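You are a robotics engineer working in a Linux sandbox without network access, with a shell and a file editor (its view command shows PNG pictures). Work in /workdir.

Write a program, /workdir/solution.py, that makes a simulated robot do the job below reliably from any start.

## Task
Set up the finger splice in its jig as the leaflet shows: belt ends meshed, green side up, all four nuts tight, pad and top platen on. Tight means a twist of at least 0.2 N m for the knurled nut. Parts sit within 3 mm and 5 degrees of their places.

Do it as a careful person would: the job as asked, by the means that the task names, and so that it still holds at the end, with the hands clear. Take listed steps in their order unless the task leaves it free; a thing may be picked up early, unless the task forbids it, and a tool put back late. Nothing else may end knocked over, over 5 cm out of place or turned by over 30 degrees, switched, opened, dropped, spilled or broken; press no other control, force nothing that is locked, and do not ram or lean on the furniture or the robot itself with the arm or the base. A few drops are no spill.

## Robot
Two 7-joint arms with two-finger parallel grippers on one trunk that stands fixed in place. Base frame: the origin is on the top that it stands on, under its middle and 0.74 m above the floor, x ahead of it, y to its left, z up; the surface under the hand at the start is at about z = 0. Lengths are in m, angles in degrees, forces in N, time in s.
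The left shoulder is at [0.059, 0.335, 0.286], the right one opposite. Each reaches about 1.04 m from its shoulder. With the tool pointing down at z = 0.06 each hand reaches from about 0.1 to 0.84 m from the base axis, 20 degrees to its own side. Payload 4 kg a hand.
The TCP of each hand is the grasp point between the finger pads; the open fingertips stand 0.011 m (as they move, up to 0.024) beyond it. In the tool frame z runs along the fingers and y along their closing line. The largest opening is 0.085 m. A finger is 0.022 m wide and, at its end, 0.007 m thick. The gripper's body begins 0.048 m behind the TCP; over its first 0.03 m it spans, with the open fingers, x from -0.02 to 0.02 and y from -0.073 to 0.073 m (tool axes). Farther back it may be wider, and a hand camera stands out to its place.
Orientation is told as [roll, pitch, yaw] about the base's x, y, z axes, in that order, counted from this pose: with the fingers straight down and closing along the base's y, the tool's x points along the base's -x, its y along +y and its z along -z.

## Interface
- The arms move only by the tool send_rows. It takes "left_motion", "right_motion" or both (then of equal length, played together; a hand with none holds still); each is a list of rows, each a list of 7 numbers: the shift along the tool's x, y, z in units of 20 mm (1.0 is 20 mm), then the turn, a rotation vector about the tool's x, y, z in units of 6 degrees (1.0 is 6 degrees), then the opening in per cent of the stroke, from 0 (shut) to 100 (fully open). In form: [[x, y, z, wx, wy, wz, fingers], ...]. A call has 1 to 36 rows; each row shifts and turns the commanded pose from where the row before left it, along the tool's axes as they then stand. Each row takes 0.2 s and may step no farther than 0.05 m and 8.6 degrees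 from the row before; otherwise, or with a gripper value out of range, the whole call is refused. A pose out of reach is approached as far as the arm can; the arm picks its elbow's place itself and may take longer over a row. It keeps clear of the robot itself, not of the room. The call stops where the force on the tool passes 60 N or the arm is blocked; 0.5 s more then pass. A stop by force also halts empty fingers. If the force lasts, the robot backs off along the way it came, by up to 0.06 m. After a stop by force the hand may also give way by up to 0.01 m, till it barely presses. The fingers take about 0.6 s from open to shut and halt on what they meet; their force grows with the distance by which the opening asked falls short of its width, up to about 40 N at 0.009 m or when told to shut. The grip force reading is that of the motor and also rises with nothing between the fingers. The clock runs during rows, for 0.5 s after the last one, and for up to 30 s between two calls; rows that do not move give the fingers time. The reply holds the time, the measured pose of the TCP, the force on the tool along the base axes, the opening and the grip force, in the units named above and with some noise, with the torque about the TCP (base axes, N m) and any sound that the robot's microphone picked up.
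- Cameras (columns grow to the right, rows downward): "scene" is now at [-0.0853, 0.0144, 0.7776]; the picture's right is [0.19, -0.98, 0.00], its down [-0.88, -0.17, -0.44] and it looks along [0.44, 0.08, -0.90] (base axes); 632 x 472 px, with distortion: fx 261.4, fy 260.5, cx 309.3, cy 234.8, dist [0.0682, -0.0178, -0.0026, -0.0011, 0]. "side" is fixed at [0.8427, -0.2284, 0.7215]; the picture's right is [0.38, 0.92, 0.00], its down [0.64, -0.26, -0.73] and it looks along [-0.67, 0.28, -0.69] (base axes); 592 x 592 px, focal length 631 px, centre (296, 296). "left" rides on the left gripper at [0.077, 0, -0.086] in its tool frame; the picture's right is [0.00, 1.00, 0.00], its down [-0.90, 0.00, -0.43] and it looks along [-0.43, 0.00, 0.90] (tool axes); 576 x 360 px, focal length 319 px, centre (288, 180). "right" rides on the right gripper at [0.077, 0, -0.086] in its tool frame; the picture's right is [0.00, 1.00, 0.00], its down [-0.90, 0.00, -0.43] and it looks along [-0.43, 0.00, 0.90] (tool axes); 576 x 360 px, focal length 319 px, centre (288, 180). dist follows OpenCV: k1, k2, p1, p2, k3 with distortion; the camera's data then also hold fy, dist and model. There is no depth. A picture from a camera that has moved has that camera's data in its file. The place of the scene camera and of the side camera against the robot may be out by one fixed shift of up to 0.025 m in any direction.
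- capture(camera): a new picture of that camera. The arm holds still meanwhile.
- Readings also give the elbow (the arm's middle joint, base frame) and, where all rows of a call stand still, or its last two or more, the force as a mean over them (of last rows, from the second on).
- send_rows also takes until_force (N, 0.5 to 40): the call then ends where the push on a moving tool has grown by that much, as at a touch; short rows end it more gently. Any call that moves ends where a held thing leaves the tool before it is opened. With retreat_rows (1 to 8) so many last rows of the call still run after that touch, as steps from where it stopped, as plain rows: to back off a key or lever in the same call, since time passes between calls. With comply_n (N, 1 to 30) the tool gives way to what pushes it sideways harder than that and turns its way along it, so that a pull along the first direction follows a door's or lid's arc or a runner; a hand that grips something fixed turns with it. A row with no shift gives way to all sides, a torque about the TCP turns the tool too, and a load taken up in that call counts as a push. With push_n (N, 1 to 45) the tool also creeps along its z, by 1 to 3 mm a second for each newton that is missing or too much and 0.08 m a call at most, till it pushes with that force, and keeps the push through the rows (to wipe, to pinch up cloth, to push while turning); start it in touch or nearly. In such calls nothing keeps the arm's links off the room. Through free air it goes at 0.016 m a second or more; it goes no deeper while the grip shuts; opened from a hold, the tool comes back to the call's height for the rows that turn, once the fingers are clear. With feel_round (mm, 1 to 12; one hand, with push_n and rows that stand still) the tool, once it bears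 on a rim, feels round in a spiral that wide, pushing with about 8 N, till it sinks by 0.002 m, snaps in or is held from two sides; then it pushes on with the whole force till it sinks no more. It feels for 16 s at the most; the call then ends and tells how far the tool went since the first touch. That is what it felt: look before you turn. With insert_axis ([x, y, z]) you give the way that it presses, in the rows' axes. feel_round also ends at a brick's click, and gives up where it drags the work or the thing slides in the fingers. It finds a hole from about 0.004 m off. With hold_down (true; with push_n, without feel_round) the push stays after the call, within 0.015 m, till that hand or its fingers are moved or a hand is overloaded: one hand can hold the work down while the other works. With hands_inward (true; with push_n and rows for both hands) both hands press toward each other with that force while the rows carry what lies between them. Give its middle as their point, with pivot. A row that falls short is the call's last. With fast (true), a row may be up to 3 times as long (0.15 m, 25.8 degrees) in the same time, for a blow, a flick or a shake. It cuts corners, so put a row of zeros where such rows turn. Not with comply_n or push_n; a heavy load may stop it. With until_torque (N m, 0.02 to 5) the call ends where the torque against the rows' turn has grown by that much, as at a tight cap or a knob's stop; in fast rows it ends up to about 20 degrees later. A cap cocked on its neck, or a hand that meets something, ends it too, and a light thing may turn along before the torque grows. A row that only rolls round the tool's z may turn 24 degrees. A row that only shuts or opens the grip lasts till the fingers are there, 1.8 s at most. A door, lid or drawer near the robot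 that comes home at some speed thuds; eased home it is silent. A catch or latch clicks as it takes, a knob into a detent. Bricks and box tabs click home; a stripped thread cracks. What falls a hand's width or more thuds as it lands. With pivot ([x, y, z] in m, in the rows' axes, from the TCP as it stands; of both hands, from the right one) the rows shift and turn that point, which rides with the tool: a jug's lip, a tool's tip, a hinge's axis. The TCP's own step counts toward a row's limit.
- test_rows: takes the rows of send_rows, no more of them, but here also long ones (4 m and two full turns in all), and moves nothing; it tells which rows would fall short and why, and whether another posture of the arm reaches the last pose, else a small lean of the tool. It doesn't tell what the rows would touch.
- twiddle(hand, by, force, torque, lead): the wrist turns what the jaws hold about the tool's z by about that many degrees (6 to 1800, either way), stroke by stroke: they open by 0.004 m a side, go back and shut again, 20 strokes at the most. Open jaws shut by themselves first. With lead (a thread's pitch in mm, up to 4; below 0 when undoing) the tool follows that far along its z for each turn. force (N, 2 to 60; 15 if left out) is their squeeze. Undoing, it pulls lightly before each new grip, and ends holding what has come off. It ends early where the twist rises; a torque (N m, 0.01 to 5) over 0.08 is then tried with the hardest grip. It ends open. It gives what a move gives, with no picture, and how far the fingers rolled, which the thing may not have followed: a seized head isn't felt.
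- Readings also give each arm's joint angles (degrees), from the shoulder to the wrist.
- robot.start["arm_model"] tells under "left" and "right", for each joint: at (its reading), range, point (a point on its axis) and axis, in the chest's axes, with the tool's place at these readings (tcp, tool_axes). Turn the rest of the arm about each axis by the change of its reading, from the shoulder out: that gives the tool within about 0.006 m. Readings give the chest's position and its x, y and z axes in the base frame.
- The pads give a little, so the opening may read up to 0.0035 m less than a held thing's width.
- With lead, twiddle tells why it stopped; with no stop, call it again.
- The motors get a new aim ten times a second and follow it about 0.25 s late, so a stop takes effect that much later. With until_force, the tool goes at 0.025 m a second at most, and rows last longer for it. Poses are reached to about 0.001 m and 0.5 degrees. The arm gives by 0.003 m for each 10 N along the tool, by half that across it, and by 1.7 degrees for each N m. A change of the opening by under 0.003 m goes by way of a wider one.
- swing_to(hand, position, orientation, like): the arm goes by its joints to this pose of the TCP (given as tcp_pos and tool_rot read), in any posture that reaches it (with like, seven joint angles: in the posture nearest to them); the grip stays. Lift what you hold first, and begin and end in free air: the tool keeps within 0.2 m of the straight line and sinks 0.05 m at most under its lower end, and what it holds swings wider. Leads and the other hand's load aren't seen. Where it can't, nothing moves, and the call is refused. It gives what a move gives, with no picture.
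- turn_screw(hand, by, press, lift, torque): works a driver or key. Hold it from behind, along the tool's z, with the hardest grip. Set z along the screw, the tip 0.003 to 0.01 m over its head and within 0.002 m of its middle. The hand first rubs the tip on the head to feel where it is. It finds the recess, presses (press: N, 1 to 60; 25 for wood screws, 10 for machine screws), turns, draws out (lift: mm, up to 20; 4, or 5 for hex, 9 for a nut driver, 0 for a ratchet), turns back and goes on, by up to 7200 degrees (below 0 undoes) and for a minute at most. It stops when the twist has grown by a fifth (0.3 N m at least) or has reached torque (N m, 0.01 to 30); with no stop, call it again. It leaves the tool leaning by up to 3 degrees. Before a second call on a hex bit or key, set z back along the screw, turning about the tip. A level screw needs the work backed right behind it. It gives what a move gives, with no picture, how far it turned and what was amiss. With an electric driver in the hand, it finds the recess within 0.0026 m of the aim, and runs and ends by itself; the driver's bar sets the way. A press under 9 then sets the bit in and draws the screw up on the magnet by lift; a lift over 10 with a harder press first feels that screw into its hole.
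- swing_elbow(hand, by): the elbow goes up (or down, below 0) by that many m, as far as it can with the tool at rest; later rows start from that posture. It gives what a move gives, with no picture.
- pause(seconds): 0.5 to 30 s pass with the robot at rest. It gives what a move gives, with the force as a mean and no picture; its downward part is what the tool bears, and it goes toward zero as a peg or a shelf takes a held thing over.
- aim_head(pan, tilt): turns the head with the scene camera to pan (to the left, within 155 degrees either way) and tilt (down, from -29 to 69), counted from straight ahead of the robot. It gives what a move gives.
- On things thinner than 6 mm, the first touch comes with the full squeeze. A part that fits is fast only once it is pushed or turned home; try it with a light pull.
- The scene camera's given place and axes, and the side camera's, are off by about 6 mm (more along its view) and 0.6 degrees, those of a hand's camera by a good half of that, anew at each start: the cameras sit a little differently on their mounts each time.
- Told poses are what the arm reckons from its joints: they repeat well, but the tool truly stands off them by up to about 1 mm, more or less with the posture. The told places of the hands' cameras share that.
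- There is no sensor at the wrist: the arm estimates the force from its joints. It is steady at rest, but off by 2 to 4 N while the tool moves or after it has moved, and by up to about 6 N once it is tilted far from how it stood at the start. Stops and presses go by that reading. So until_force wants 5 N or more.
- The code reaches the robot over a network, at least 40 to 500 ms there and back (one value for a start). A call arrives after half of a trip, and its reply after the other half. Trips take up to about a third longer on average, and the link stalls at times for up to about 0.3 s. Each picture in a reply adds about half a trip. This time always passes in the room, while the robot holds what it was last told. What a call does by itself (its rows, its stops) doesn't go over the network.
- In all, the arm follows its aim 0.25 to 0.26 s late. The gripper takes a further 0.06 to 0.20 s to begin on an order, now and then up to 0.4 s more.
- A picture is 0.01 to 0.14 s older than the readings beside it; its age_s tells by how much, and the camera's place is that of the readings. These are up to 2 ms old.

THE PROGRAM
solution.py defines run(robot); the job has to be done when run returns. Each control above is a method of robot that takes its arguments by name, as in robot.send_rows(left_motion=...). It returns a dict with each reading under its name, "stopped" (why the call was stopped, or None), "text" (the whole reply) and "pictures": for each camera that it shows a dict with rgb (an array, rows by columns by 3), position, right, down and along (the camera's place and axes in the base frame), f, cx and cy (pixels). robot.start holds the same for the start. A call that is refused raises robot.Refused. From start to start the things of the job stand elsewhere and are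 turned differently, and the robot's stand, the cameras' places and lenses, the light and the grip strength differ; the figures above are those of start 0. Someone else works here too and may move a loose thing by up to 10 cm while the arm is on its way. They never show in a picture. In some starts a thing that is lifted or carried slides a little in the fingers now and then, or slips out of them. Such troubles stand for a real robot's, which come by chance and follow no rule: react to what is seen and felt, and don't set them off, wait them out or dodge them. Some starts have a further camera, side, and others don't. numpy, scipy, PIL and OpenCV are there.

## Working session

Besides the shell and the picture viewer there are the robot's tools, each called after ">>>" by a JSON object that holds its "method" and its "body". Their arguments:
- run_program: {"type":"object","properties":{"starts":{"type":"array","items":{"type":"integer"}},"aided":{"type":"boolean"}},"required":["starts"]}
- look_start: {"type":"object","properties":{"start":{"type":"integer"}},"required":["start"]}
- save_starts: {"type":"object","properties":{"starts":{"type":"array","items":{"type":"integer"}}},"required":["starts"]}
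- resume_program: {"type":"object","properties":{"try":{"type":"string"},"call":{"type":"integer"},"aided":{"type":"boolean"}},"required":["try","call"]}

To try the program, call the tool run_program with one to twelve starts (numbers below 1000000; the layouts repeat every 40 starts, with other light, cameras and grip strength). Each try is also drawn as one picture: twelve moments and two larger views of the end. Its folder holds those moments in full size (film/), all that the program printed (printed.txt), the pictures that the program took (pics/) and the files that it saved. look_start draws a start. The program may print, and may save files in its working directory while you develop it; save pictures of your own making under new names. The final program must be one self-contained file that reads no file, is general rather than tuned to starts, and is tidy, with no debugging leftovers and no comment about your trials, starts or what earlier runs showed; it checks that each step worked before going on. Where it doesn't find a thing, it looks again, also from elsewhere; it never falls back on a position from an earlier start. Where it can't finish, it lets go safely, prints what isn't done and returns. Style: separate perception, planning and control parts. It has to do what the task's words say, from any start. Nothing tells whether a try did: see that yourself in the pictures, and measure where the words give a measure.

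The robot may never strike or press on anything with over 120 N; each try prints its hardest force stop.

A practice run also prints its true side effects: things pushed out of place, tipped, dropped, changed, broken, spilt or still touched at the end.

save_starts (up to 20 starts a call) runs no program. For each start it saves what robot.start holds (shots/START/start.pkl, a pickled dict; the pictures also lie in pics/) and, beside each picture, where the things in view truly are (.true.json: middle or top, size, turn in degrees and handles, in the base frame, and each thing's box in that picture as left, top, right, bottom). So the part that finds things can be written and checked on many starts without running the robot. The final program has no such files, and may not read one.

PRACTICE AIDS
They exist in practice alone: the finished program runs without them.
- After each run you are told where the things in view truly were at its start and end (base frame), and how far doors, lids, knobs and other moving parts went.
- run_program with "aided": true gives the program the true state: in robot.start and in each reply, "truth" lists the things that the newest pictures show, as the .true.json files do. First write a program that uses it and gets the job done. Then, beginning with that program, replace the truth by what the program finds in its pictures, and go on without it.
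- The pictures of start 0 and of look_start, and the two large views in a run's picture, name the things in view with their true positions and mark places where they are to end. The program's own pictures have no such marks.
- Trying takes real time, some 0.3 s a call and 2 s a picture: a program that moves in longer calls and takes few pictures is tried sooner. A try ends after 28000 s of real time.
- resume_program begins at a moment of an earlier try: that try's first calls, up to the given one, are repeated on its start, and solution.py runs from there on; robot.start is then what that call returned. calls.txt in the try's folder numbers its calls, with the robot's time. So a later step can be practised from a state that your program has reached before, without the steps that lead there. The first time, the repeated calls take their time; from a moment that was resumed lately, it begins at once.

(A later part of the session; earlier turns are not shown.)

```bash
cd /workdir; wc -l dev/src/*; head -62 runs/010_start0/printed.txt | cut -c1-260
```

```text
  164 dev/src/1_geometry.py
  147 dev/src/2_models.py
  495 dev/src/3_perception.py
  325 dev/src/4_planning.py
  139 dev/src/5_control.py
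  463 dev/src/6_job.py
   67 dev/src/9_debug.py
 1800 total
  3     3    > swing_elbow ['left hand out of reach, approached as far as the arm can: row 1']
  6    12    > swing_elbow ['right hand out of reach, approached as far as the arm can: row 1']
 12    29  fit_jig = [-0.1  0.7 -3.2 -0.3  0.1 -0.3] 0.94 265
 15    34  fit_jig = [ 3.8 -0.4  0.5 -0.4  0.3  0. ] 0.95 261
 18    38  fit_jig = [-0.1  0.2 -0.1 -0.2 -0.1 -0. ] 0.94 210
 21    42  fit_jig = [ 0.  -0.   0.5 -0.1 -0.1  0.1] 1.0 215
 21    42  measure_camera = left [ 0.7  3.6 -1.3] [-0.13, -0.05, -0.05] [269.6 -21.5   0.    0.    0.   89.8]
 22    44    > swing_elbow ['left hand out of reach, approached as far as the arm can: row 1']
 27    56  fit_jig = [ 3.4  0.4  2.4 -0.4  0.  -0.3] 0.95 283
 30    61  fit_jig = [ 2.6 -3.1  0.3 -0.1  0.2  0. ] 1.0 216
 33    65  fit_jig = [-0.2  0.2 -0.4 -0.3  0.1  0. ] 0.96 232
 36    68  fit_jig = [-0.1  0.6 -0.4 -0.3 -0.  -0.1] 0.94 212
 36    68  measure_camera = right [-1.6 -3.2  1.1] [-0.1, -0.16, -0.06] [270.1 -19.8   0.    0.    0.   90.7]
 36    68  note = 0.6 [('lower', 131, 30, 0, 12), ('belt ', 296, 272, 14, 14), ('belt ', 222, 272, 14, 13), ('clamp', 123, -115, 0, 12), ('clamp', 435, 307, 0, 15), ('nut', 354, -254, 0, 14), ('nut', 416, -67, 0, 14), ('nut', 394, 182, 0, 14), ('nut', 342, 399
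 36    68  get_bearings = shift [ 4.6 -1.8  0. ] leaflet [465.4 -87.5   0.    0.    0.   -3. ]
 36    68  fill ===== lower platen real 66
 37    68   plan_now = right seat [131.5  30.3   0.    0.    0.   52. ] lean 0 play 0.007 at [12.  0. 22.] legs 1 [ 58.  26.   3. 117.  -2.  36. -97.]
 39    76   note = 0.17 [('clamp', 123, -115, 0, 12), ('lower', 129, 28, 0), ('nut', 97, -91, 0, 6)]
 40    76   plan_now = right seat [129.5  28.7   0.    0.   -0.   54.1] lean 0 play 0.007 at [12.  0. 22.] legs 1 [ 61.  30. -22. 116.  18.  37. -44.]
 42    82   feel = False [0.4 0.3 0.3]
 43    82   best_fit = [-0.1  0.2  0.  -0.   0.  -0. ] 1.0 132
 48    88   shut = True 0.0559
 49    89   feel = False [-0.1 -0.1 -0.5]
 51    90   fit_held = [-0.3 -0.2 -0.   0.1  0.3 -0. ] 1.0 110
 53    92   fit_held = [ 0.  -0.  -0.   0.   0.1  0. ] 1.0 110
 53    92   fit_jig = [-0.  -0.3 -0.3 -0.2  0.   0. ] 1.0 182
 54    94   feel = False [ 0.5 -0.4  0.4]
 58    97   fit_held = [-0.  -0.  -0.1  0.   0.1  0. ] 1.0 111
 58    97   fit_jig = [-0.1 -0.2  0.  -0.2  0.  -0. ] 1.0 128
 62   100   fit_held = [-0. -0. -0. -0.  0.  0.] 1.0 111
 62   100   fit_jig = [-0.1 -0.3 -0.1 -0.2  0.  -0. ] 0.99 127
 66   109   feel = False [ 0.1 -0.4  2.5]
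 66   109   lower = True [ 0.1 -0.4 -0. ]
 69   112   fit_jig = [-0.1 -0.2 -0.3 -0.2  0.  -0. ] 1.0 181
 69   112   best_fit = [ 2.6 -0.3 -1.2 -0.2  1.6  0.3] 0.74 98
 69   112   sits = False
Trying again: the lower platen does not lie true.
 71   115   feel = False [-0.1 -0.3 -0.6]
 72   115   note = 0.2 [('clamp', 123, -115, 0, 12), ('nut', 354, -254, 0, 14), ('nut', 416, -67, 0, 14), ('nut', 394, 182, 0, 14), ('top p', 390, -168, 0, 14), ('nut', 97, -91, 0, 6), ('lower', 239, -19, 0, 6)]
 73   115   plan_now = none
 76   119   note = 0.3 [('belt ', 296, 272, 14, 14), ('belt ', 222, 272, 14, 13), ('clamp', 435, 307, 0, 15), ('nut', 394, 182, 0, 14), ('nut', 342, 399, 0, 15), ('pad', 340, -335, 12, 14), ('nut', 97, -91, 0, 6), ('lower', 249, -21, 0, 4), ('clamp', 122, -118
 77   119   plan_now = none
 78   123     > swing_elbow ['right hand out of reach, approached as far as the arm can: row 1']
 81   129   note = 0.7 [('nut', 97, -91, 0, 6), ('lower', 249, -21, 0, 4), ('clamp', 122, -118, 0, 5), ('nut', 355, -251, 0, 6), ('nut', 412, -65, 0, 4), ('top p', 387, -167, 0, 5), ('lower', 295, -22, 0, 13), ('belt ', 296, 272, 14, 14), ('belt ', 222, 275, 1
 82   129   plan_now = none
 83   129   note = 0.42 [('nut', 97, -91, 0, 6), ('lower', 249, -21, 0, 4), ('clamp', 122, -118, 0, 5), ('nut', 355, -251, 0, 6), ('nut', 412, -65, 0, 4), ('top p', 387, -167, 0, 5), ('lower', 295, -22, 0, 13), ('belt ', 296, 272, 14, 14), ('clamp', 435, 307, 
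 84   129   plan_now = none
 85   129   note = 0.42 [('nut', 97, -91, 0, 6), ('lower', 249, -21, 0, 4), ('clamp', 122, -118, 0, 5), ('nut', 355, -251, 0, 6), ('nut', 412, -65, 0, 4), ('top p', 387, -167, 0, 5), ('lower', 295, -22, 0, 13), ('belt ', 296, 272, 14, 14), ('clamp', 435, 307, 
 86   129   plan_now = none
 89   148   note = 0.42 [('nut', 97, -91, 0, 6), ('lower', 249, -21, 0, 4), ('clamp', 122, -118, 0, 5), ('nut', 355, -251, 0, 6), ('nut', 412, -65, 0, 4), ('top p', 387, -167, 0, 5), ('lower', 295, -22, 0, 13), ('pad', 340, -335, 12, 14), ('nut', 469, 692, 0, 
 90   148   plan_now = none
 91   154     > swing_elbow ['left hand out of reach, approached as far as the arm can: row 1']
 96   162   note = 0.42 [('nut', 97, -91, 0, 6), ('lower', 249, -21, 0, 4), ('clamp', 122, -118, 0, 5), ('nut', 412, -65, 0, 4), ('top p', 387, -167, 0, 5), ('lower', 295, -22, 0, 13), ('nut', 469, 692, 0, 6), ('belt ', 291, 268, 14, 6), ('belt ', 216, 268, 14
 97   162   plan_now = none
102   174   note = 0.42 [('lower', 249, -21, 0, 4), ('nut', 412, -65, 0, 4), ('top p', 387, -167, 0, 5), ('nut', 469, 692, 0, 6), ('belt ', 291, 268, 14, 6), ('clamp', 426, 302, 0, 5), ('nut', 333, 394, 0, 6), ('nut', 351, -251, 0, 6), ('pad', 340, -330, 12, 6
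103   174   plan_now = none
108   190   note = 0.42 [('lower', 249, -21, 0, 4), ('nut', 469, 692, 0, 6), ('belt ', 291, 268, 14, 6), ('clamp', 426, 302, 0, 5), ('nut', 333, 394, 0, 6), ('nut', 351, -251, 0, 6), ('pad', 340, -330, 12, 6), ('belt ', 219, 269, 14, 7), ('nut', 388, 178, 0, 6
109   190   plan_now = none
110   194     > swing_elbow ['right hand out of reach, approached as far as the arm can: row 1']
115   203   note = 0.42 [('lower', 249, -21, 0, 4), ('nut', 469, 692, 0, 6), ('belt ', 291, 268, 14, 6), ('clamp', 426, 302, 0, 5), ('nut', 333, 394, 0, 6), ('nut', 351, -251, 0, 6), ('pad', 340, -330, 12, 6), ('belt ', 219, 269, 14, 7), ('clamp', 124, -120, 0
116   203   plan_now = none
117   210     > swing_elbow ['left hand out of reach, approached as far as the arm can: row 1']
```

```bash
cd /workdir/dev; cat src/1_geometry.py src/2_models.py
```

```text
"""Sets up a finger splice in its jig, in the leaflet's order: lower platen, two meshed belt ends,
two clamp bars, four nuts, pad, top platen.

Parts of this file: geometry, models, perception, planning, control, the job.
Lengths are in m, angles in radians. A pose is a 4 x 4 matrix, in the base frame unless said otherwise.
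"""
import contextlib
import itertools
import re
from dataclasses import dataclass, replace
from functools import cached_property, lru_cache

import cv2
import numpy as np
from scipy.ndimage import gaussian_filter1d, map_coordinates
from scipy.optimize import least_squares
from scipy.spatial.transform import Rotation

# ======================================================================================================
# Geometry
# ======================================================================================================

MM = 1e-3
DEG = np.pi / 180
UP = np.array([0.0, 0.0, 1.0])
POINTING_DOWN = np.diag([-1.0, 1.0, -1.0])
norm = np.linalg.norm


def turn(vector):
    """Rotation matrix of a rotation vector."""
    return cv2.Rodrigues(np.array(vector, float))[0]


def turn_vector(matrix):
    return cv2.Rodrigues(np.array(matrix))[0].ravel()


def pose(position=(0, 0, 0), axes=None):
    result = np.eye(4)
    result[:3, 3] = position
    if axes is not None:
        result[:3, :3] = axes
    return result


def level_pose(x, y, z, yaw):
    return pose((x, y, z), turn(UP * yaw))


def small_pose(values):
    """Pose from a shift and a rotation vector."""
    return pose(values[:3], turn(values[3:]))


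def inverse(frame):
    return pose(-frame[:3, :3].T @ frame[:3, 3], frame[:3, :3].T)


def apply(frame, points):
    return np.asarray(points) @ frame[:3, :3].T + frame[:3, 3]


def shifted(frame, shift):
    return pose(frame[:3, 3] + shift, frame[:3, :3])


def yaw_of(frame):
    return np.arctan2(frame[1, 0], frame[0, 0])


def slope_of(frame):
    """Angle between a frame's z axis and the vertical line."""
    return np.arccos(min(1.0, abs(frame[2, 2])))


def gap(a, b):
    """Distance and angle between two poses."""
    return norm(a[:3, 3] - b[:3, 3]), norm(turn_vector(a[:3, :3].T @ b[:3, :3]))


def wrapped(angle):
    return (angle + np.pi) % (2 * np.pi) - np.pi


def ramp(value, zero, one):
    return np.clip((value - zero) / (one - zero), 0, 1)


def line(start, end, step=45 * MM, angle=8 * DEG):
    """Poses on the straight way from start (left out) to end."""
    shift = end[:3, 3] - start[:3, 3]
    spin = turn_vector(end[:3, :3] @ start[:3, :3].T)
    count = max(1, int(np.ceil(max(norm(shift) / step, norm(spin) / angle))))
    return [pose(start[:3, 3] + shift * k, turn(spin * k) @ start[:3, :3])
            for k in np.arange(1, count + 1) / count]


class Boxes:
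    """A set of oriented boxes."""

    def __init__(self, centre=(), axes=(), half=()):
        self.centre = np.reshape(centre, (-1, 3))
        self.axes = np.reshape(axes, (-1, 3, 3))
        self.half = np.reshape(half, (-1, 3))

    @classmethod
    def spanning(cls, *spans):
        """Upright boxes, each given in mm as (x from, x to, y from, y to, z from, z to)."""
        spans = np.reshape(spans, (-1, 3, 2)) * MM
        return cls(spans.mean(2), [np.eye(3)] * len(spans), abs(spans[..., 1] - spans[..., 0]) / 2)

    @classmethod
    def rod(cls, start, end, radius):
        along = (end - start) / norm(end - start)
        across = np.cross(along, np.eye(3)[np.argmin(abs(along))])
        across /= norm(across)
        axes = np.column_stack([across, np.cross(along, across), along])
        return cls((start + end) / 2, axes, (radius, radius, norm(end - start) / 2 + radius / 2))

    @classmethod
    def post(cls, x, y, radius, height):
        """An upright cylinder, as an octagon."""
        slab = cls((0, 0, height / 2), np.eye(3), (radius, 0.42 * radius, height / 2))
        return slab.at(*[level_pose(x, y, 0, k * 45 * DEG) for k in range(4)])

    def __add__(self, other):
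        return Boxes(np.vstack([self.centre, other.centre]), np.vstack([self.axes, other.axes]),
                     np.vstack([self.half, other.half]))

    def at(self, *frames):
        """A copy of the set in each of these frames."""
        frames = np.array(frames)
        centre = np.einsum('fij,bj->fbi', frames[:, :3, :3], self.centre) + frames[:, None, :3, 3]
        axes = frames[:, None, :3, :3] @ self.axes
        return Boxes(centre, axes, np.tile(self.half, (len(frames), 1)))

    def grown(self, margin):
        return Boxes(self.centre, self.axes, self.half + margin)

    def hide(self, eye, points):
        """For each point, whether a box lies between it and the eye."""
        hidden = np.zeros(len(points), bool)
        for centre, axes, half in zip(self.centre, self.axes, self.half):
            start, way = (eye - centre) @ axes, (points - eye) @ axes + 1e-12
            near, far = (-half * np.sign(way) - start) / way, (half * np.sign(way) - start) / way
            hidden |= np.maximum(near.max(1), 0) < np.minimum(far.min(1), 1)
        return hidden

    def touch(self, other):
        """Whether any box overlaps one of the other set (separating axes)."""
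        reach = [(abs(boxes.axes) * boxes.half[:, None]).sum(2) for boxes in (self, other)]
        near = abs(self.centre[:, None] - other.centre) < reach[0][:, None] + reach[1]
        i, j = np.nonzero(near.all(2))
        if not len(i):
            return False
        a, b = self.axes[i].transpose(0, 2, 1), other.axes[j].transpose(0, 2, 1)
        tests = np.concatenate([a, b, np.cross(a[:, :, None], b[:, None]).reshape(-1, 9, 3)], 1)
        size = sum((abs(tests @ boxes.axes[k]) * boxes.half[k][:, None]).sum(2)
                   for boxes, k in ((self, i), (other, j)))
        apart = abs(np.einsum('ptx,px->pt', tests, self.centre[i] - other.centre[j]))
        return bool((apart <= size + 1e-9).all(1).any())


# ======================================================================================================
# Models of the parts, the jig and the gripper
# ======================================================================================================

def rectangle(length, width):
    return np.array([(-1, -1), (1, -1), (1, 1), (-1, 1)]) * (length, width) * MM / 2


def circle(radius, count):
    angles = np.arange(count) * 2 * np.pi / count
    return radius * np.column_stack([np.cos(angles), np.sin(angles)])


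@dataclass(frozen=True, eq=False)
class Kind:
    """A kind of part. Its frame lies under its middle, x along its length; the jaws close along y."""
    name: str
    colour: str
    outline: np.ndarray             # counter-clockwise
    height: float
    width: float
    solid: Boxes
    holes: tuple = ()               # their places along x
    bore: float = 7.2 * MM
    waist: float = 0.0              # height at which the outline begins
    sides_alike: bool = True        # whether the sides have the colour of the top
    symmetry: int = 2               # turns about z that look alike; 0 for a round part
    stand: float = 0.0              # height of the stand that it is kept on
    tip_height: float = 2 * MM      # of the fingertips over its foot when it is held
    grip_places: tuple = (0.0,)     # along x, the best first
    squeeze: float = 1.0            # share of the full grip


PLATE_GRIPS = (0.0, 12 * MM, -12 * MM, 24 * MM, -24 * MM)
KNOB = Boxes.spanning((-12, 12, -12, 12, 12, 38))
LOWER_PLATEN = Kind('lower platen', 'brown', rectangle(86, 56), 10 * MM, 56 * MM,
                    Boxes.spanning((-43, 43, -28, 28, 0, 10)), (-32 * MM, 32 * MM), grip_places=PLATE_GRIPS)
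BELT = Kind('belt end', 'green',
            np.array([(-79.5, -20), (79.5, -20), (39.8, -6.67), (79.5, 6.67), (39.8, 20), (-79.5, 20)]) * MM,
            5 * MM, 40 * MM, Boxes.spanning((-79.5, 79.5, -20, 20, 0, 5)), sides_alike=False, symmetry=1,
            stand=14 * MM, tip_height=0.4 * MM, grip_places=(22 * MM, 28 * MM, -62 * MM))
BAR = Kind('clamp bar', 'yellow', rectangle(96, 20), 10 * MM, 20 * MM,
           Boxes.spanning((-48, 48, -10, 10, 0, 10)), (-35 * MM, 35 * MM),
           grip_places=(0.0, 10 * MM, -10 * MM, 20 * MM, -20 * MM, 34 * MM, -34 * MM))
NUT = Kind('nut', 'yellow', circle(12.6 * MM, 24), 16 * MM, 25.3 * MM,
           Boxes.spanning((-12, 12, -12, 12, 0, 16)), (0.0,), bore=6.4 * MM, waist=6 * MM, symmetry=0,
           tip_height=5 * MM)
PAD = Kind('pad', 'red', rectangle(86, 56), 5 * MM, 56 * MM, Boxes.spanning((-43, 43, -28, 28, 0, 5)),
           (-32 * MM, 32 * MM), stand=12 * MM, tip_height=0.4 * MM, grip_places=PLATE_GRIPS, squeeze=0.5)
TOP_PLATEN = Kind('top platen', 'metal', rectangle(86, 56), 12 * MM, 56 * MM,
                  Boxes.spanning((-43, 43, -28, 28, 0, 12)) + KNOB, (-32 * MM, 32 * MM), sides_alike=False,
                  grip_places=PLATE_GRIPS)
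KINDS = (LOWER_PLATEN, BELT, BAR, NUT, PAD, TOP_PLATEN)

# The jig's frame lies under its middle, x along the belt.
SIGNS = (1, -1)
JIG_BASE = Boxes.spanning((-150, 150, -55, 55, 0, 10))
JIG_BEDS = Boxes.spanning(*[(52 * s, 104 * s, -45, 45, 10, 20) for s in SIGNS])
JIG_FITTINGS = Boxes.spanning(
    *[(52 * s, 104 * s, 20.6 * t, 27 * t, 20, 24) for s in SIGNS for t in SIGNS],       # channel walls
    *[(75 * s, 81 * s, 32 * t, 38 * t, 20, 41) for s in SIGNS for t in SIGNS],          # studs
    *[(-3, 3, 29 * t, 35 * t, 10, 49) for t in SIGNS],                                  # pins
    *[(142.3 * s, 150 * s, -12, 12, 10, 27) for s in SIGNS])                            # end stops
JIG = JIG_BASE + JIG_BEDS + JIG_FITTINGS
PIN_TOP, STUD_TOP, STOP_TOP, BAR_TOP = 49 * MM, 41 * MM, 27 * MM, 35 * MM
THREAD_START = 39.5 * MM            # a nut's foot when it rests on a stud's chamfer
PITCH = 1 * MM
FIRST_TURN = 285 * DEG

# The leaflet's frame lies under the middle of its lower edge; the sheet leans back along x.
SHEET = pose((0, 0, 3 * MM), turn((0, -62 * DEG, 0)))
LEAFLET = Boxes.spanning((0, 297, -210, 210, -40, 0)).at(SHEET) + Boxes.spanning((60, 195, -200, 200, 0, 110))
TRUNK = Boxes.post(0, 0, 48 * MM, 60 * MM) + Boxes.spanning((-70, 55, -32, 32, 60, 135), (-110, 15, -22, 22, 135, 850))

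FULL_OPENING = 85 * MM
WRIST = np.array([0, 0, -310]) * MM


def finger_reach(opening):
    """How far the fingertips stand beyond the TCP; they swing on a link."""
    return np.sqrt(0.0571 ** 2 - (opening / 2 - 0.0049) ** 2) - 0.0323


def fingers(opening):
    """The fingers and their links in the tool frame."""
    y, z = opening / 2 / MM, finger_reach(opening) / MM
    pieces = ((11, 8, 12, 0), (11, 15, 38, 12), (16, 30, 75, 38))
    return Boxes.spanning(*[(-x, x, y * s, (y + thick) * s, z - back, z - front)
                            for x, thick, back, front in pieces for s in SIGNS])


def gripper(opening):
    body = Boxes.spanning((-20, 20, -73, 73, -78, -48), (-42, 42, -45, 45, -150, -70),
                          (40, 102, -47, 47, -128, -76), (-46, 46, -46, 46, -350, -150))
    return fingers(opening) + body


@dataclass(eq=False)
class Part:
    """A loose part, as far as it is known."""
    kind: Kind
    pose: np.ndarray
    blur: float = 0.0               # how far off the pose may be

    @property
    def solid(self):
        return self.kind.solid.at(self.pose)


@dataclass(eq=False)
class Seat:
    """A part's place in the jig."""
    kind: Kind
    pose: np.ndarray                # in the jig's frame
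    entry: float                    # height at which the part's foot first meets the jig
    slide: float = 0.0              # along its x, by which the part is slid home once it is down
    filled: bool = False


def jig_seats():
    """All seats, in the leaflet's order."""
    across = 90 * DEG
    return [Seat(LOWER_PLATEN, level_pose(0, 0, 10 * MM, across), PIN_TOP),
            Seat(BELT, level_pose(61.2 * MM, 0, 20 * MM, np.pi), STOP_TOP),
            Seat(BELT, level_pose(-59.8 * MM, 0, 20 * MM, 0), STOP_TOP, slide=1.6 * MM),
            *[Seat(BAR, level_pose(78 * MM * s, 0, 25 * MM, across), STUD_TOP) for s in SIGNS],
            *[Seat(NUT, level_pose(78 * MM * s, 35 * MM * t, BAR_TOP, 0), STUD_TOP)
              for s in SIGNS for t in SIGNS],
            Seat(PAD, level_pose(0, 0, 25 * MM, across), PIN_TOP),
            Seat(TOP_PLATEN, level_pose(0, 0, 30 * MM, across), PIN_TOP)]


def like_poses(kind, frame, round_steps=12):
    """The poses in which a part looks the same."""
    count = kind.symmetry or round_steps
    return [frame @ level_pose(0, 0, 0, 2 * np.pi * k / count) for k in range(count)]


def nearest_like(kind, frame, wanted):
    """The look-alike of frame that is turned most like wanted."""
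    angle = yaw_of(inverse(frame) @ wanted)
    if kind.symmetry:
        step = 2 * np.pi / kind.symmetry
        angle = round(angle / step) * step
    return frame @ level_pose(0, 0, 0, angle)
```

```bash
cd /workdir/dev; cat src/3_perception.py
```

```text
# ======================================================================================================
# Perception
# ======================================================================================================

def log_colours(rgb):
    """Per pixel: log of red over green, of blue over green, and of green."""
    logs = np.log(cv2.GaussianBlur(rgb.astype(np.float32), (0, 0), 0.7) + 2)
    return np.dstack([logs[..., 0] - logs[..., 1], logs[..., 2] - logs[..., 1], logs[..., 1]])


def bench_tint(rgb):
    """The bench top's colour in a picture that shows mostly bench: the camera's white balance."""
    colours = log_colours(rgb).reshape(-1, 3)
    red, blue, light = colours.T
    beige = colours[(abs(red - 0.09) < 0.13) & (abs(blue + 0.2) < 0.11) & (light > np.median(light) - 0.3)]
    return np.median(beige[:, :2], 0) if len(beige) > 500 else np.array([0.09, -0.17])


# How well a pixel fits each colour, from its log colours less those of the bench.
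COLOURS = {
    'bench': lambda r, b, l: ramp(abs(r), .12, .08) * ramp(abs(b), .10, .06) * ramp(l, -1, -.8),
    'green': lambda r, b, l: ramp(r, -.45, -.7) * ramp(l, -1.8, -1.4),
    'red': lambda r, b, l: ramp(r, .45, .62) * ramp(b, -.5, -.3),
    'yellow': lambda r, b, l: ramp(b + 1.2 * np.maximum(r, 0), -.2, -.36) * ramp(r, -.25, -.1),
    'brown': lambda r, b, l: (ramp(r, .09, .15) * ramp(r, .55, .42) * ramp(abs(r + b - .07), .17, .11)
                              * ramp(l, -.2, -.35)),
    'wood': lambda r, b, l: ramp(r, .08, .14) * ramp(r, .6, .5) * ramp(abs(r + b + .17), .22, .14),
    'metal': lambda r, b, l: ramp(b, .08, .13) * ramp(l, -.7, -.45) * ramp(r, -.3, -.2),
    'paper': lambda r, b, l: ramp(b, .03, .07) * ramp(l, -.5, -.3) * ramp(r, -.25, -.15),
    'dark': lambda r, b, l: ramp(l, -.55, -.8) * ramp(b, 0, .08) * ramp(r, -.35, -.25),
}


class View:
    """A picture with its camera. mount corrects the told place; cover is what is known to be in the way."""

    def __init__(self, picture, tint=None, mount=None, cover=None):
        self.picture = picture
        self.rgb = np.asarray(picture['rgb'])
        self.tint = bench_tint(self.rgb) if tint is None else tint
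        axes = np.column_stack([picture['right'], picture['down'], picture['along']])
        self.told = pose(picture['position'], Rotation.from_matrix(axes).as_matrix())
        self.camera = self.told if mount is None else self.told @ mount
        self.eye = self.camera[:3, 3]
        self.cover = cover or Boxes()
        self.maps = {}

    @cached_property
    def colours(self):
        colours = log_colours(self.rgb) - np.append(self.tint, 0).astype(np.float32)
        bench = (abs(colours[..., :2]) < 0.04).all(2) & (colours[..., 2] > 4)
        colours[..., 2] -= np.percentile(colours[..., 2][bench], 60) if bench.sum() > 200 else 5.3
        return colours

    def colour(self, name):
        if name not in self.maps:
            self.maps[name] = COLOURS[name](*self.colours.transpose(2, 0, 1)).astype(np.float32)
        return self.maps[name]

    def project(self, points):
        """Array coordinates (column, row) of points; far outside for those that are not ahead."""
        p = self.picture
        local = (points - self.eye) @ self.camera[:3, :3]
        x, y = np.moveaxis(local[..., :2] / np.maximum(local[..., 2:], 1e-3), -1, 0)
        r2 = x * x + y * y
        ahead = (local[..., 2] > 0.01) & (r2 < 3.5)
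        if p.get('dist') is not None:
            k1, k2, p1, p2, k3 = p['dist']
            radial = 1 + r2 * (k1 + r2 * (k2 + r2 * k3))
            x, y = (x * radial + 2 * p1 * x * y + p2 * (r2 + 2 * x * x),
                    y * radial + p1 * (r2 + 2 * y * y) + 2 * p2 * x * y)
        pixels = np.stack([x * p['f'] + p['cx'], y * p.get('fy', p['f']) + p['cy']], -1) - 0.5
        return np.where(ahead[..., None], pixels, -1e4)

    def inside(self, pixels, border=2):
        return ((pixels > border) & (pixels < np.array(self.rgb.shape[1::-1]) - 1 - border)).all(-1)

    def shows(self, points, cover=None):
        """For each point, whether it is in the picture with nothing known before it."""
        hiding = self.cover + cover if cover else self.cover
        return self.inside(self.project(points)) & ~hiding.hide(self.eye, points)

    def sample(self, name, points):
        pixels = np.rint(self.project(points)).astype(int)
        inside = self.inside(pixels, 0)
        return self.colour(name)[pixels[..., 1] * inside, pixels[..., 0] * inside] * inside

    def pixel_size(self, point):
        return norm(point - self.eye) / self.picture['f']


class TopView:
    """A view laid out as a map of the level plane at height z."""

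    def __init__(self, view, centre, half, z, step, cover=None):
        self.view, self.step = view, step
        ticks = np.arange(-half, half, step)
        x, y = np.meshgrid(centre[0] + ticks, centre[1] + ticks)
        self.points = np.dstack([x, y, np.full_like(x, z)])
        self.pixels = view.project(self.points).astype(np.float32)
        sparse = self.points[::2, ::2]
        seen = view.shows(sparse.reshape(-1, 3), cover).reshape(sparse.shape[:2])
        self.seen = np.kron(seen, np.ones((2, 2)))[:len(x), :len(x)].astype(np.float32)

    def colour(self, name):
        return cv2.remap(self.view.colour(name), self.pixels, None, cv2.INTER_LINEAR) * self.seen

    def stencil(self, outline, yaw, radius, grow=0.0):
        """An outline, turned and grown, as a filter kernel."""
        half = int(radius / self.step) + 1
        corners = outline @ turn(UP * yaw)[:2, :2].T / self.step
        fine = np.zeros((3 * (2 * half + 1),) * 2, np.uint8)
        corners = np.rint((corners + half) * 3 + 1).astype(np.int32)
        cv2.fillPoly(fine, [corners], 255)
        if grow:
            cv2.polylines(fine, [corners], True, 255, max(1, round(6 * grow / self.step)))
        return cv2.resize(fine, (2 * half + 1,) * 2, interpolation=cv2.INTER_AREA).astype(np.float32) / 255

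    def mean_under(self, layer, kernel, window=np.s_[:, :]):
        """The layer's mean under the kernel at each place; what is not seen counts as nothing in part."""
        total, seen = (cv2.filter2D(image[window], -1, kernel, borderType=cv2.BORDER_CONSTANT)
                       for image in (layer, self.seen))
        return total / np.maximum(seen, 0.75 * kernel.sum())


def best_place(top, score_at, yaws, window=np.s_[:, :]):
    """Score, point and yaw of the best match, where score_at(yaw) is a map over the window."""
    best = (-1.0, None, 0.0)
    for yaw in yaws:
        scores = score_at(yaw)
        index = np.unravel_index(scores.argmax(), scores.shape)
        if scores[index] > best[0]:
            best = (float(scores[index]), top.points[window][index], yaw)
    return best


def find_jig(view, centre, half):
    """Rough pose of the empty jig: a dark plate with two bright beds, bench all round. None if not seen."""
    def search(centre, half, step, yaws):
        top = TopView(view, centre, half + 0.18, 15 * MM, step)
        layers = [top.colour(name) for name in ('dark', 'metal', 'bench')]

        def score_at(yaw):
            plate = top.stencil(rectangle(300, 110), yaw, 0.18)
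            beds = sum(top.stencil(rectangle(52, 90) + (78 * MM * s, 0), yaw, 0.18) for s in SIGNS)
            around = top.stencil(rectangle(300, 110), yaw, 0.18, 15 * MM) - plate
            return np.prod([top.mean_under(*pair) for pair in zip(layers, (plate - beds, beds, around))], 0)
        return best_place(top, score_at, yaws)

    score, point, yaw = search(centre, half, 5 * MM, np.arange(0, 180, 5) * DEG)
    score, point, yaw = search(point, 10 * MM, 1.5 * MM, yaw + np.arange(-4, 5) * DEG)
    return level_pose(*point[:2], 0, yaw) if score > 0.25 else None


def find_leaflet(view, jig):
    """Pose of the leaflet, which faces one long side of the jig. None if not seen."""
    def border(margin):
        k = np.linspace(0, 1, 12)
        low, high, side = margin, 0.297 - margin, 0.21 - margin
        up, across = low + (high - low) * k, side * (2 * k - 1)
        edges = ((up, 0 * k + side), (up, 0 * k - side), (0 * k + low, across), (0 * k + high, across))
        return apply(SHEET, np.vstack([np.column_stack([x, y, 0 * k]) for x, y in edges]))

    def best(frames, margin):
        frames = np.array(frames)
        inner, outer = (view.sample('paper', border(m) @ frames[:, :3, :3].transpose(0, 2, 1)
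                                    + frames[:, None, :3, 3]).mean(1) for m in (margin, -margin))
        return (inner - outer).max(), frames[(inner - outer).argmax()]

    places = itertools.product(np.arange(.08, .42, .015), np.arange(-.3, .31, .02), np.arange(-35, 36, 5) * DEG)
    places = [level_pose(x, y, 0, yaw) for x, y, yaw in places]
    score, found = max((best(jig @ level_pose(0, 0, 0, s * np.pi / 2) @ places, 14 * MM) for s in SIGNS),
                       key=lambda result: result[0])
    steps = np.arange(-5, 6)
    nudges = [level_pose(4 * MM * x, 4 * MM * y, 0, yaw * DEG) for x, y, yaw in itertools.product(*[steps] * 3)]
    score, found = best(found @ nudges, 6 * MM)
    return found if score > 0.3 else None


def has_knob(view, frame):
    knob = apply(frame, np.column_stack([circle(6 * MM, 8), np.full(8, 33 * MM)]))
    return view.sample('dark', knob).mean() > 0.5


def find_parts(view, centre, half, cover, kinds=KINDS, floor=None):
    """Rough poses of the loose parts that lie around centre, matched by colour and outline.

    Parts are taken to lie on the bench or on their stands, with bench around them, unless floor gives
    another height to look at.
    """
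    step = np.clip(view.pixel_size(np.append(centre[:2], 0)) * 1.5, 1.5 * MM, 2.5 * MM)
    top = TopView(view, centre, half, (floor or 0) + 10 * MM, step, cover)
    bench = np.minimum(top.colour('bench') + top.colour('wood'), 1)
    layers = {colour: top.colour(colour) for colour in {kind.colour for kind in kinds}}
    found = []
    for kind in kinds:
        layer = layers[kind.colour]
        area = cv2.contourArea((kind.outline / step).astype(np.float32))
        radius = norm(kind.outline, axis=1).max() + 12 * MM
        pad = int(radius / step) + 2
        blobs = cv2.connectedComponentsWithStats((layer > 0.5).astype(np.uint8))[2][1:]
        for left, upper, width, height, size in blobs:
            if not 0.35 * area < size < 3 * area + (60 * MM / step) ** 2:
                continue
            window = np.s_[max(0, upper - pad):upper + height + pad, max(0, left - pad):left + width + pad]

            def score_at(yaw):
                body = top.stencil(kind.outline, yaw, radius)
                ring = (top.stencil(kind.outline, yaw, radius, 10 * MM)
                        - top.stencil(kind.outline, yaw, radius, 3 * MM))
                score = top.mean_under(layer, body, window) - top.mean_under(layer, ring, window)
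                return score if floor else score * ramp(top.mean_under(bench, ring, window), 0.1, 0.35)

            while (layer[window] > 0.5).sum() > 0.35 * area:
                yaws = np.arange(0, 360 / kind.symmetry, 6) * DEG if kind.symmetry else [0.0]
                score, point, yaw = best_place(top, score_at, yaws, window)
                if score < 0.55:
                    break
                if kind.symmetry:
                    score, point, yaw = best_place(top, score_at, yaw + np.arange(-4, 5, 2) * DEG, window)
                foot = floor or kind.stand
                middle = foot + (kind.waist + kind.height) / 2
                x, y, _ = view.eye + (point - view.eye) * (view.eye[2] - middle) / (view.eye[2] - point[2])
                frame = level_pose(x, y, foot, yaw)
                local = apply(inverse(level_pose(*point, yaw)), top.points[window])[..., :2]
                layer[window][(abs(local) < abs(kind.outline).max(0) + 4 * MM).all(-1)] = 0
                if kind is not TOP_PLATEN or has_knob(view, frame):
                    found.append(Part(kind, frame, 4 * view.pixel_size(point)))
    return found


def bare_bench(view, points, cover):
    """For each point, whether the view shows bare bench there."""
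    return view.shows(points, cover) & (view.sample('bench', points) > 0.5)


def edge_points(outline, z_of, spacing):
    """Rows of point and outward direction along a closed outline; z_of(middle, outward) is an edge's height."""
    rows = []
    for start, end in zip(outline, np.roll(outline, -1, 0)):
        length = norm(end - start)
        outward = np.array([end[1] - start[1], start[0] - end[0]]) / length
        z = z_of((start + end) / 2, outward)
        margin = min(2.5 * MM / length, 0.5)
        if z is not None:
            rows += [(*(start + (end - start) * k), z, *outward, 0)
                     for k in np.linspace(margin, 1 - margin, max(1, int(length / spacing)))]
    return np.reshape(rows, (-1, 6))


def part_edges(kind):
    """The edges of a part that an eye (in its frame) sees well, by the colour on their inner side."""
    def edges(eye):
        def outline_height(middle, outward):
            return kind.waist if kind.sides_alike and (eye[:2] - middle) @ outward > 0 else kind.height
        rims = [edge_points(circle(kind.bore / 2, 20)[::-1] + (x, 0), lambda *_: kind.height, 1)
                for x in kind.holes]
        rows = np.vstack([edge_points(kind.outline, outline_height, 3 * MM), *rims])
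        if kind is TOP_PLATEN:
            rows = rows[~KNOB.grown(2 * MM).hide(eye, rows[:, :3])]
        return {kind.colour: rows}
    return edges


def jig_edges(eye):
    """The far top edges of the jig's base, and the top edges of its beds."""
    base = edge_points(rectangle(300.2, 109.9), lambda middle, outward:
                       9.25 * MM if (eye[:2] - middle) @ outward < 0 else None, 4 * MM)
    beds = np.vstack([edge_points(rectangle(51.8, 89.9) + (78.1 * MM * s, 0), lambda *_: 20 * MM, 2.5 * MM)
                      for s in SIGNS])
    base = base[~(JIG_BEDS + JIG_FITTINGS).grown(1.5 * MM).hide(eye, base[:, :3])]
    beds = beds[~JIG_FITTINGS.grown(1 * MM).hide(eye, beds[:, :3])]
    return {'dark': base, 'metal': beds}


def measure_edges(view, frame, rows, colour, reach):
    """Looks along each edge point's normal in the picture. Gives the pixel found, the normal, the contrast."""
    points, outward = apply(frame, rows[:, :3]), rows[:, 3:] @ frame[:3, :3].T
    pixels = view.project(points)
    along = view.project(points + 1e-4 * np.cross(frame[:3, 2], outward)) - pixels
    along /= norm(along, axis=1)[:, None] + 1e-12
    normal = along[:, ::-1] * (1, -1)
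    normal *= np.sign(((view.project(points + 1e-4 * outward) - pixels) * normal).sum(1))[:, None]
    offsets = np.arange(-reach - 3, reach + 3.01, 0.5)
    places = (pixels[:, None] + offsets[:, None] * normal[:, None]
              + np.array([-1, 0, 1])[:, None, None, None] * along[:, None])

    def profile(image):
        return map_coordinates(image, (places[..., 1], places[..., 0]), float, 1, 'nearest').mean(0)

    slope = 2 * norm([gaussian_filter1d(profile(view.rgb[..., c]), 1.5, 1, 1) for c in range(3)], axis=0)
    own = profile(view.colour(colour))
    inner, outer = np.roll(own, 5, 1), np.roll(own, -5, 1)
    strength = slope * (0.1 + inner) * (1.4 - outer) * np.exp(-0.5 * (offsets / (1.5 * reach)) ** 2)
    peak = (slope >= np.roll(slope, 1, 1)) & (slope > np.roll(slope, -1, 1)) & (abs(offsets) <= reach)
    index, k = np.arange(len(rows)), (strength * peak).argmax(1).clip(1, len(offsets) - 2)
    before, at, after = (slope[index, k + d] for d in (-1, 0, 1))
    offset = offsets[k] + 0.25 * (before - after) / np.minimum(before - 2 * at + after, -1e-6)
    contrast = at * peak[index, k] * (inner[index, k] > 0.2)
    return pixels + offset[:, None] * normal, normal, contrast


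@dataclass
class Fit:
    pose: np.ndarray
    share: float                    # of the edge points in view that lie on an edge of the picture
    count: int

    @property
    def good(self):
        return self.share > 0.6 and self.count >= 15


def fit_edges(view, edges, expected, spread, cover=None, start=None, reach=8):
    """Moves a model until its edges lie on those of the picture.

    spread holds how far it may be from the expected pose: along and about the axes of that pose.
    """
    spread = np.array(spread)
    values = np.zeros(6)
    if start is not None:
        offset = inverse(expected) @ start
        values = np.append(offset[:3, 3], turn_vector(offset[:3, :3]))
    for radius in (reach, 0.6 * reach, 3, 2):
        frame = expected @ small_pose(values)
        groups = {colour: rows[view.shows(apply(frame, rows[:, :3]), cover)]
                  for colour, rows in edges(apply(inverse(frame), view.eye)).items()}
        points = np.vstack(list(groups.values()))[:, :3]
        if len(points) < 10:
            return Fit(frame, 0.0, 0)
        found, normal, contrast = (np.concatenate(column) for column in zip(
            *[measure_edges(view, frame, rows, colour, radius) for colour, rows in groups.items() if len(rows)]))

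        def misses(values):
            return ((view.project(apply(expected @ small_pose(values), points)) - found) * normal).sum(1)

        for scale in np.linspace(0.5 * radius, 0.2 * radius, 4):
            miss = misses(values)
            slopes = np.column_stack([(misses(values + 1e-5 * axis) - miss) / 1e-5 for axis in np.eye(6)])
            weights = ramp(contrast, 4, 12) / (1 + (miss / scale) ** 2) ** 2 / 0.7 ** 2
            matrix = slopes.T * weights @ slopes + np.diag(spread ** -2.0)
            values -= np.linalg.solve(matrix, slopes.T * weights @ miss + values / spread ** 2)
    on_edge = (abs(misses(values)) < 1.2) & (contrast > 5)
    return Fit(expected @ small_pose(values), on_edge.mean(), int(on_edge.sum()))


def spread_of(x, y, z, roll, pitch, yaw):
    """A spread given in mm and degrees."""
    return np.array([x * MM, y * MM, z * MM, roll * DEG, pitch * DEG, yaw * DEG])


def best_fit(view, kind, expected, spread, starts, cover=None, reach=8):
    """The best of the fits from several starts (offsets from the expected pose); a clear one ends it."""
    best = None
    if not kind.symmetry:
        spread = spread * (1, 1, 1, 1, 1, 1e-3)
    for start in starts:
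        fit = fit_edges(view, part_edges(kind), expected, spread, cover, expected @ start, reach)
        if best is None or fit.share * fit.count > best.share * best.count:
            best = fit
        if best.good and best.share > 0.9:
            break
    return best


def fit_jig(view, expected, cover=None, reach=8):
    return fit_edges(view, jig_edges, expected, spread_of(4, 4, 3, 0.4, 0.4, 1.5), cover, reach=reach)


def fit_lying(view, part, cover=None):
    """Exact pose of a part at rest: level on the bench or on its stand if that fits, else as it leans."""
    kind, here = part.kind, [pose()]
    middle = apply(part.pose, UP * kind.height / 2)
    fits = []
    for foot in {0.0, kind.stand, part.pose[2, 3]}:
        x, y, _ = view.eye + (middle - view.eye) * (view.eye[2] - foot - kind.height / 2) / (view.eye[2] - middle[2])
        fits.append(best_fit(view, kind, level_pose(x, y, foot, yaw_of(part.pose)),
                             spread_of(10, 10, 0.1, 0.1, 0.1, 10), here, cover))
    level = max(fits, key=lambda fit: fit.share)
    if level.share > 0.85 or kind is NUT:
        return level
    leans = [pose()] + [small_pose(spread_of(0, 0, 4, *angles, 0))
                        for angles in ((12, 0), (-12, 0), (0, 10), (0, -10))]
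    leaning = best_fit(view, kind, level.pose, spread_of(10, 10, 15, 20, 20, 10), leans, cover, 10)
    return leaning if leaning.share > level.share + 0.12 else level


def fit_held(view, kind, expected):
    """Exact pose of a part between the jaws, where it can slide along them and swivel about their line."""
    if kind is NUT:
        spread = spread_of(4, 1.5, 0.3, 0.3, 1, 1)
    else:
        spread = spread_of(4, 1.5, 1, 0.4, 2, 1)
    fit = best_fit(view, kind, expected, spread, [pose()])
    if fit.good and fit.share > 0.8:
        return fit
    slides = [small_pose(spread_of(x, 0, z, 0, pitch, 0))
              for x, z, pitch in itertools.product((0, 6, -6), (0, -4), (0, 10, -10))]
    slid = best_fit(view, kind, expected, spread_of(10, 1.5, 6, 1, 20, 1), slides, reach=12)
    return slid if slid.share > fit.share + 0.1 else fit


def calibrate(views, jig_poses):
    """A hand camera's true place on its mount, and the jig's pose, from views of it with the hand turned."""
    marks = np.column_stack([rectangle(160, 90), np.full(4, 20 * MM)])
    seen = [apply(inverse(view.camera) @ jig, marks) for view, jig in zip(views, jig_poses)]
    first = level_pose(*jig_poses[0][:2, 3], 0, yaw_of(jig_poses[0]))

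    def unpack(values):
        return small_pose(values[:6]), first @ level_pose(values[6], values[7], 0, values[8])

    def misses(values):
        mount, jig = unpack(values)
        errors = [apply(view.told @ mount, points) - apply(jig, marks) for view, points in zip(views, seen)]
        return np.append(np.ravel(errors) / (0.5 * MM), values[:6] / spread_of(3, 3, 3, 0.4, 0.4, 0.4))

    return unpack(least_squares(misses, np.zeros(9), x_scale=1e-3).x)




class World:
    """What is known of the things on the bench."""

    def __init__(self):
        self.jig = None
        self.leaflet = None
        self.seats = jig_seats()
        self.parts = []
        self.close_view = None      # the latest view that gave exact poses

    @property
    def seated(self):
        return sum((seat.kind.solid.at(self.jig @ seat.pose) for seat in self.seats if seat.filled), Boxes())

    @property
    def built(self):
        """The jig with the parts that sit in it."""
        return Boxes() if self.jig is None else JIG.at(self.jig) + self.seated

    def seated_over(self, seat):
        """What may hide the edges of a part in this seat."""
        nuts = (NUT.solid.at(self.jig @ other.pose) for other in self.seats if other.kind is NUT and other.filled)
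        return sum(nuts, Boxes())

    @property
    def leaflet_solid(self):
        return Boxes() if self.leaflet is None else LEAFLET.at(self.leaflet)

    @property
    def fixtures(self):
        return self.built + self.leaflet_solid

    def loose(self, kind):
        return [part for part in self.parts if part.kind is kind]

    def loose_solid(self, but=None, exact=False):
        return sum((part.solid for part in self.parts if part is not but and not (exact and part.blur)), Boxes())

    def clutter(self, part, tool, opening):
        """The share of the ground under the open fingertips that is seen not to be bare bench."""
        if part.blur or part.pose[2, 3] > 3 * MM:
            return 0.0
        tips = apply(tool, [(x * MM, side * (opening / 2 + y * MM), finger_reach(opening))
                            for x in (-11, 0, 11) for y in (1, 5, 9) for side in SIGNS]) * (1, 1, 0)
        view = self.close_view
        return np.mean(view.shows(tips, part.solid.grown(1 * MM)) & (view.sample('bench', tips) < 0.3))

    def note(self, view, centre, half):
        """Takes in the loose parts that a view shows around centre."""
        kinds = [kind for kind in KINDS if any(seat.kind is kind and not seat.filled for seat in self.seats)]
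        fixtures = self.fixtures
        found = find_parts(view, centre, half, fixtures, kinds)
        for part in [part for part in found if part.blur < 3.5 * MM]:
            others = sum((other.solid for other in found if other is not part), fixtures)
            fit = fit_lying(view, part, others)
            if fit.good:
                part.pose, part.blur, self.close_view = fit.pose, 0.0, view
            elif fit.count > 0.5 * len(part.kind.outline):
                part.blur = 6 * MM

        def outdated(part):
            place = part.pose[:3, 3] + UP * part.kind.height
            corners = place + np.column_stack([circle(15 * MM + part.blur, 6), np.zeros(6)])
            return (abs(place[:2] - centre[:2]).max() < half - 30 * MM and view.shows(corners, fixtures).all()
                    and 4 * view.pixel_size(place) < max(1.2 * part.blur, 3.5 * MM))

        def same(a, b):
            return a.kind is b.kind and gap(a.pose, b.pose)[0] < 15 * MM + a.blur + b.blur

        kept = [old for old in self.parts if not outdated(old)
                and not any(same(old, new) and new.blur <= old.blur for new in found)]
        self.parts = kept + [new for new in found if not any(same(old, new) for old in kept)]
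```

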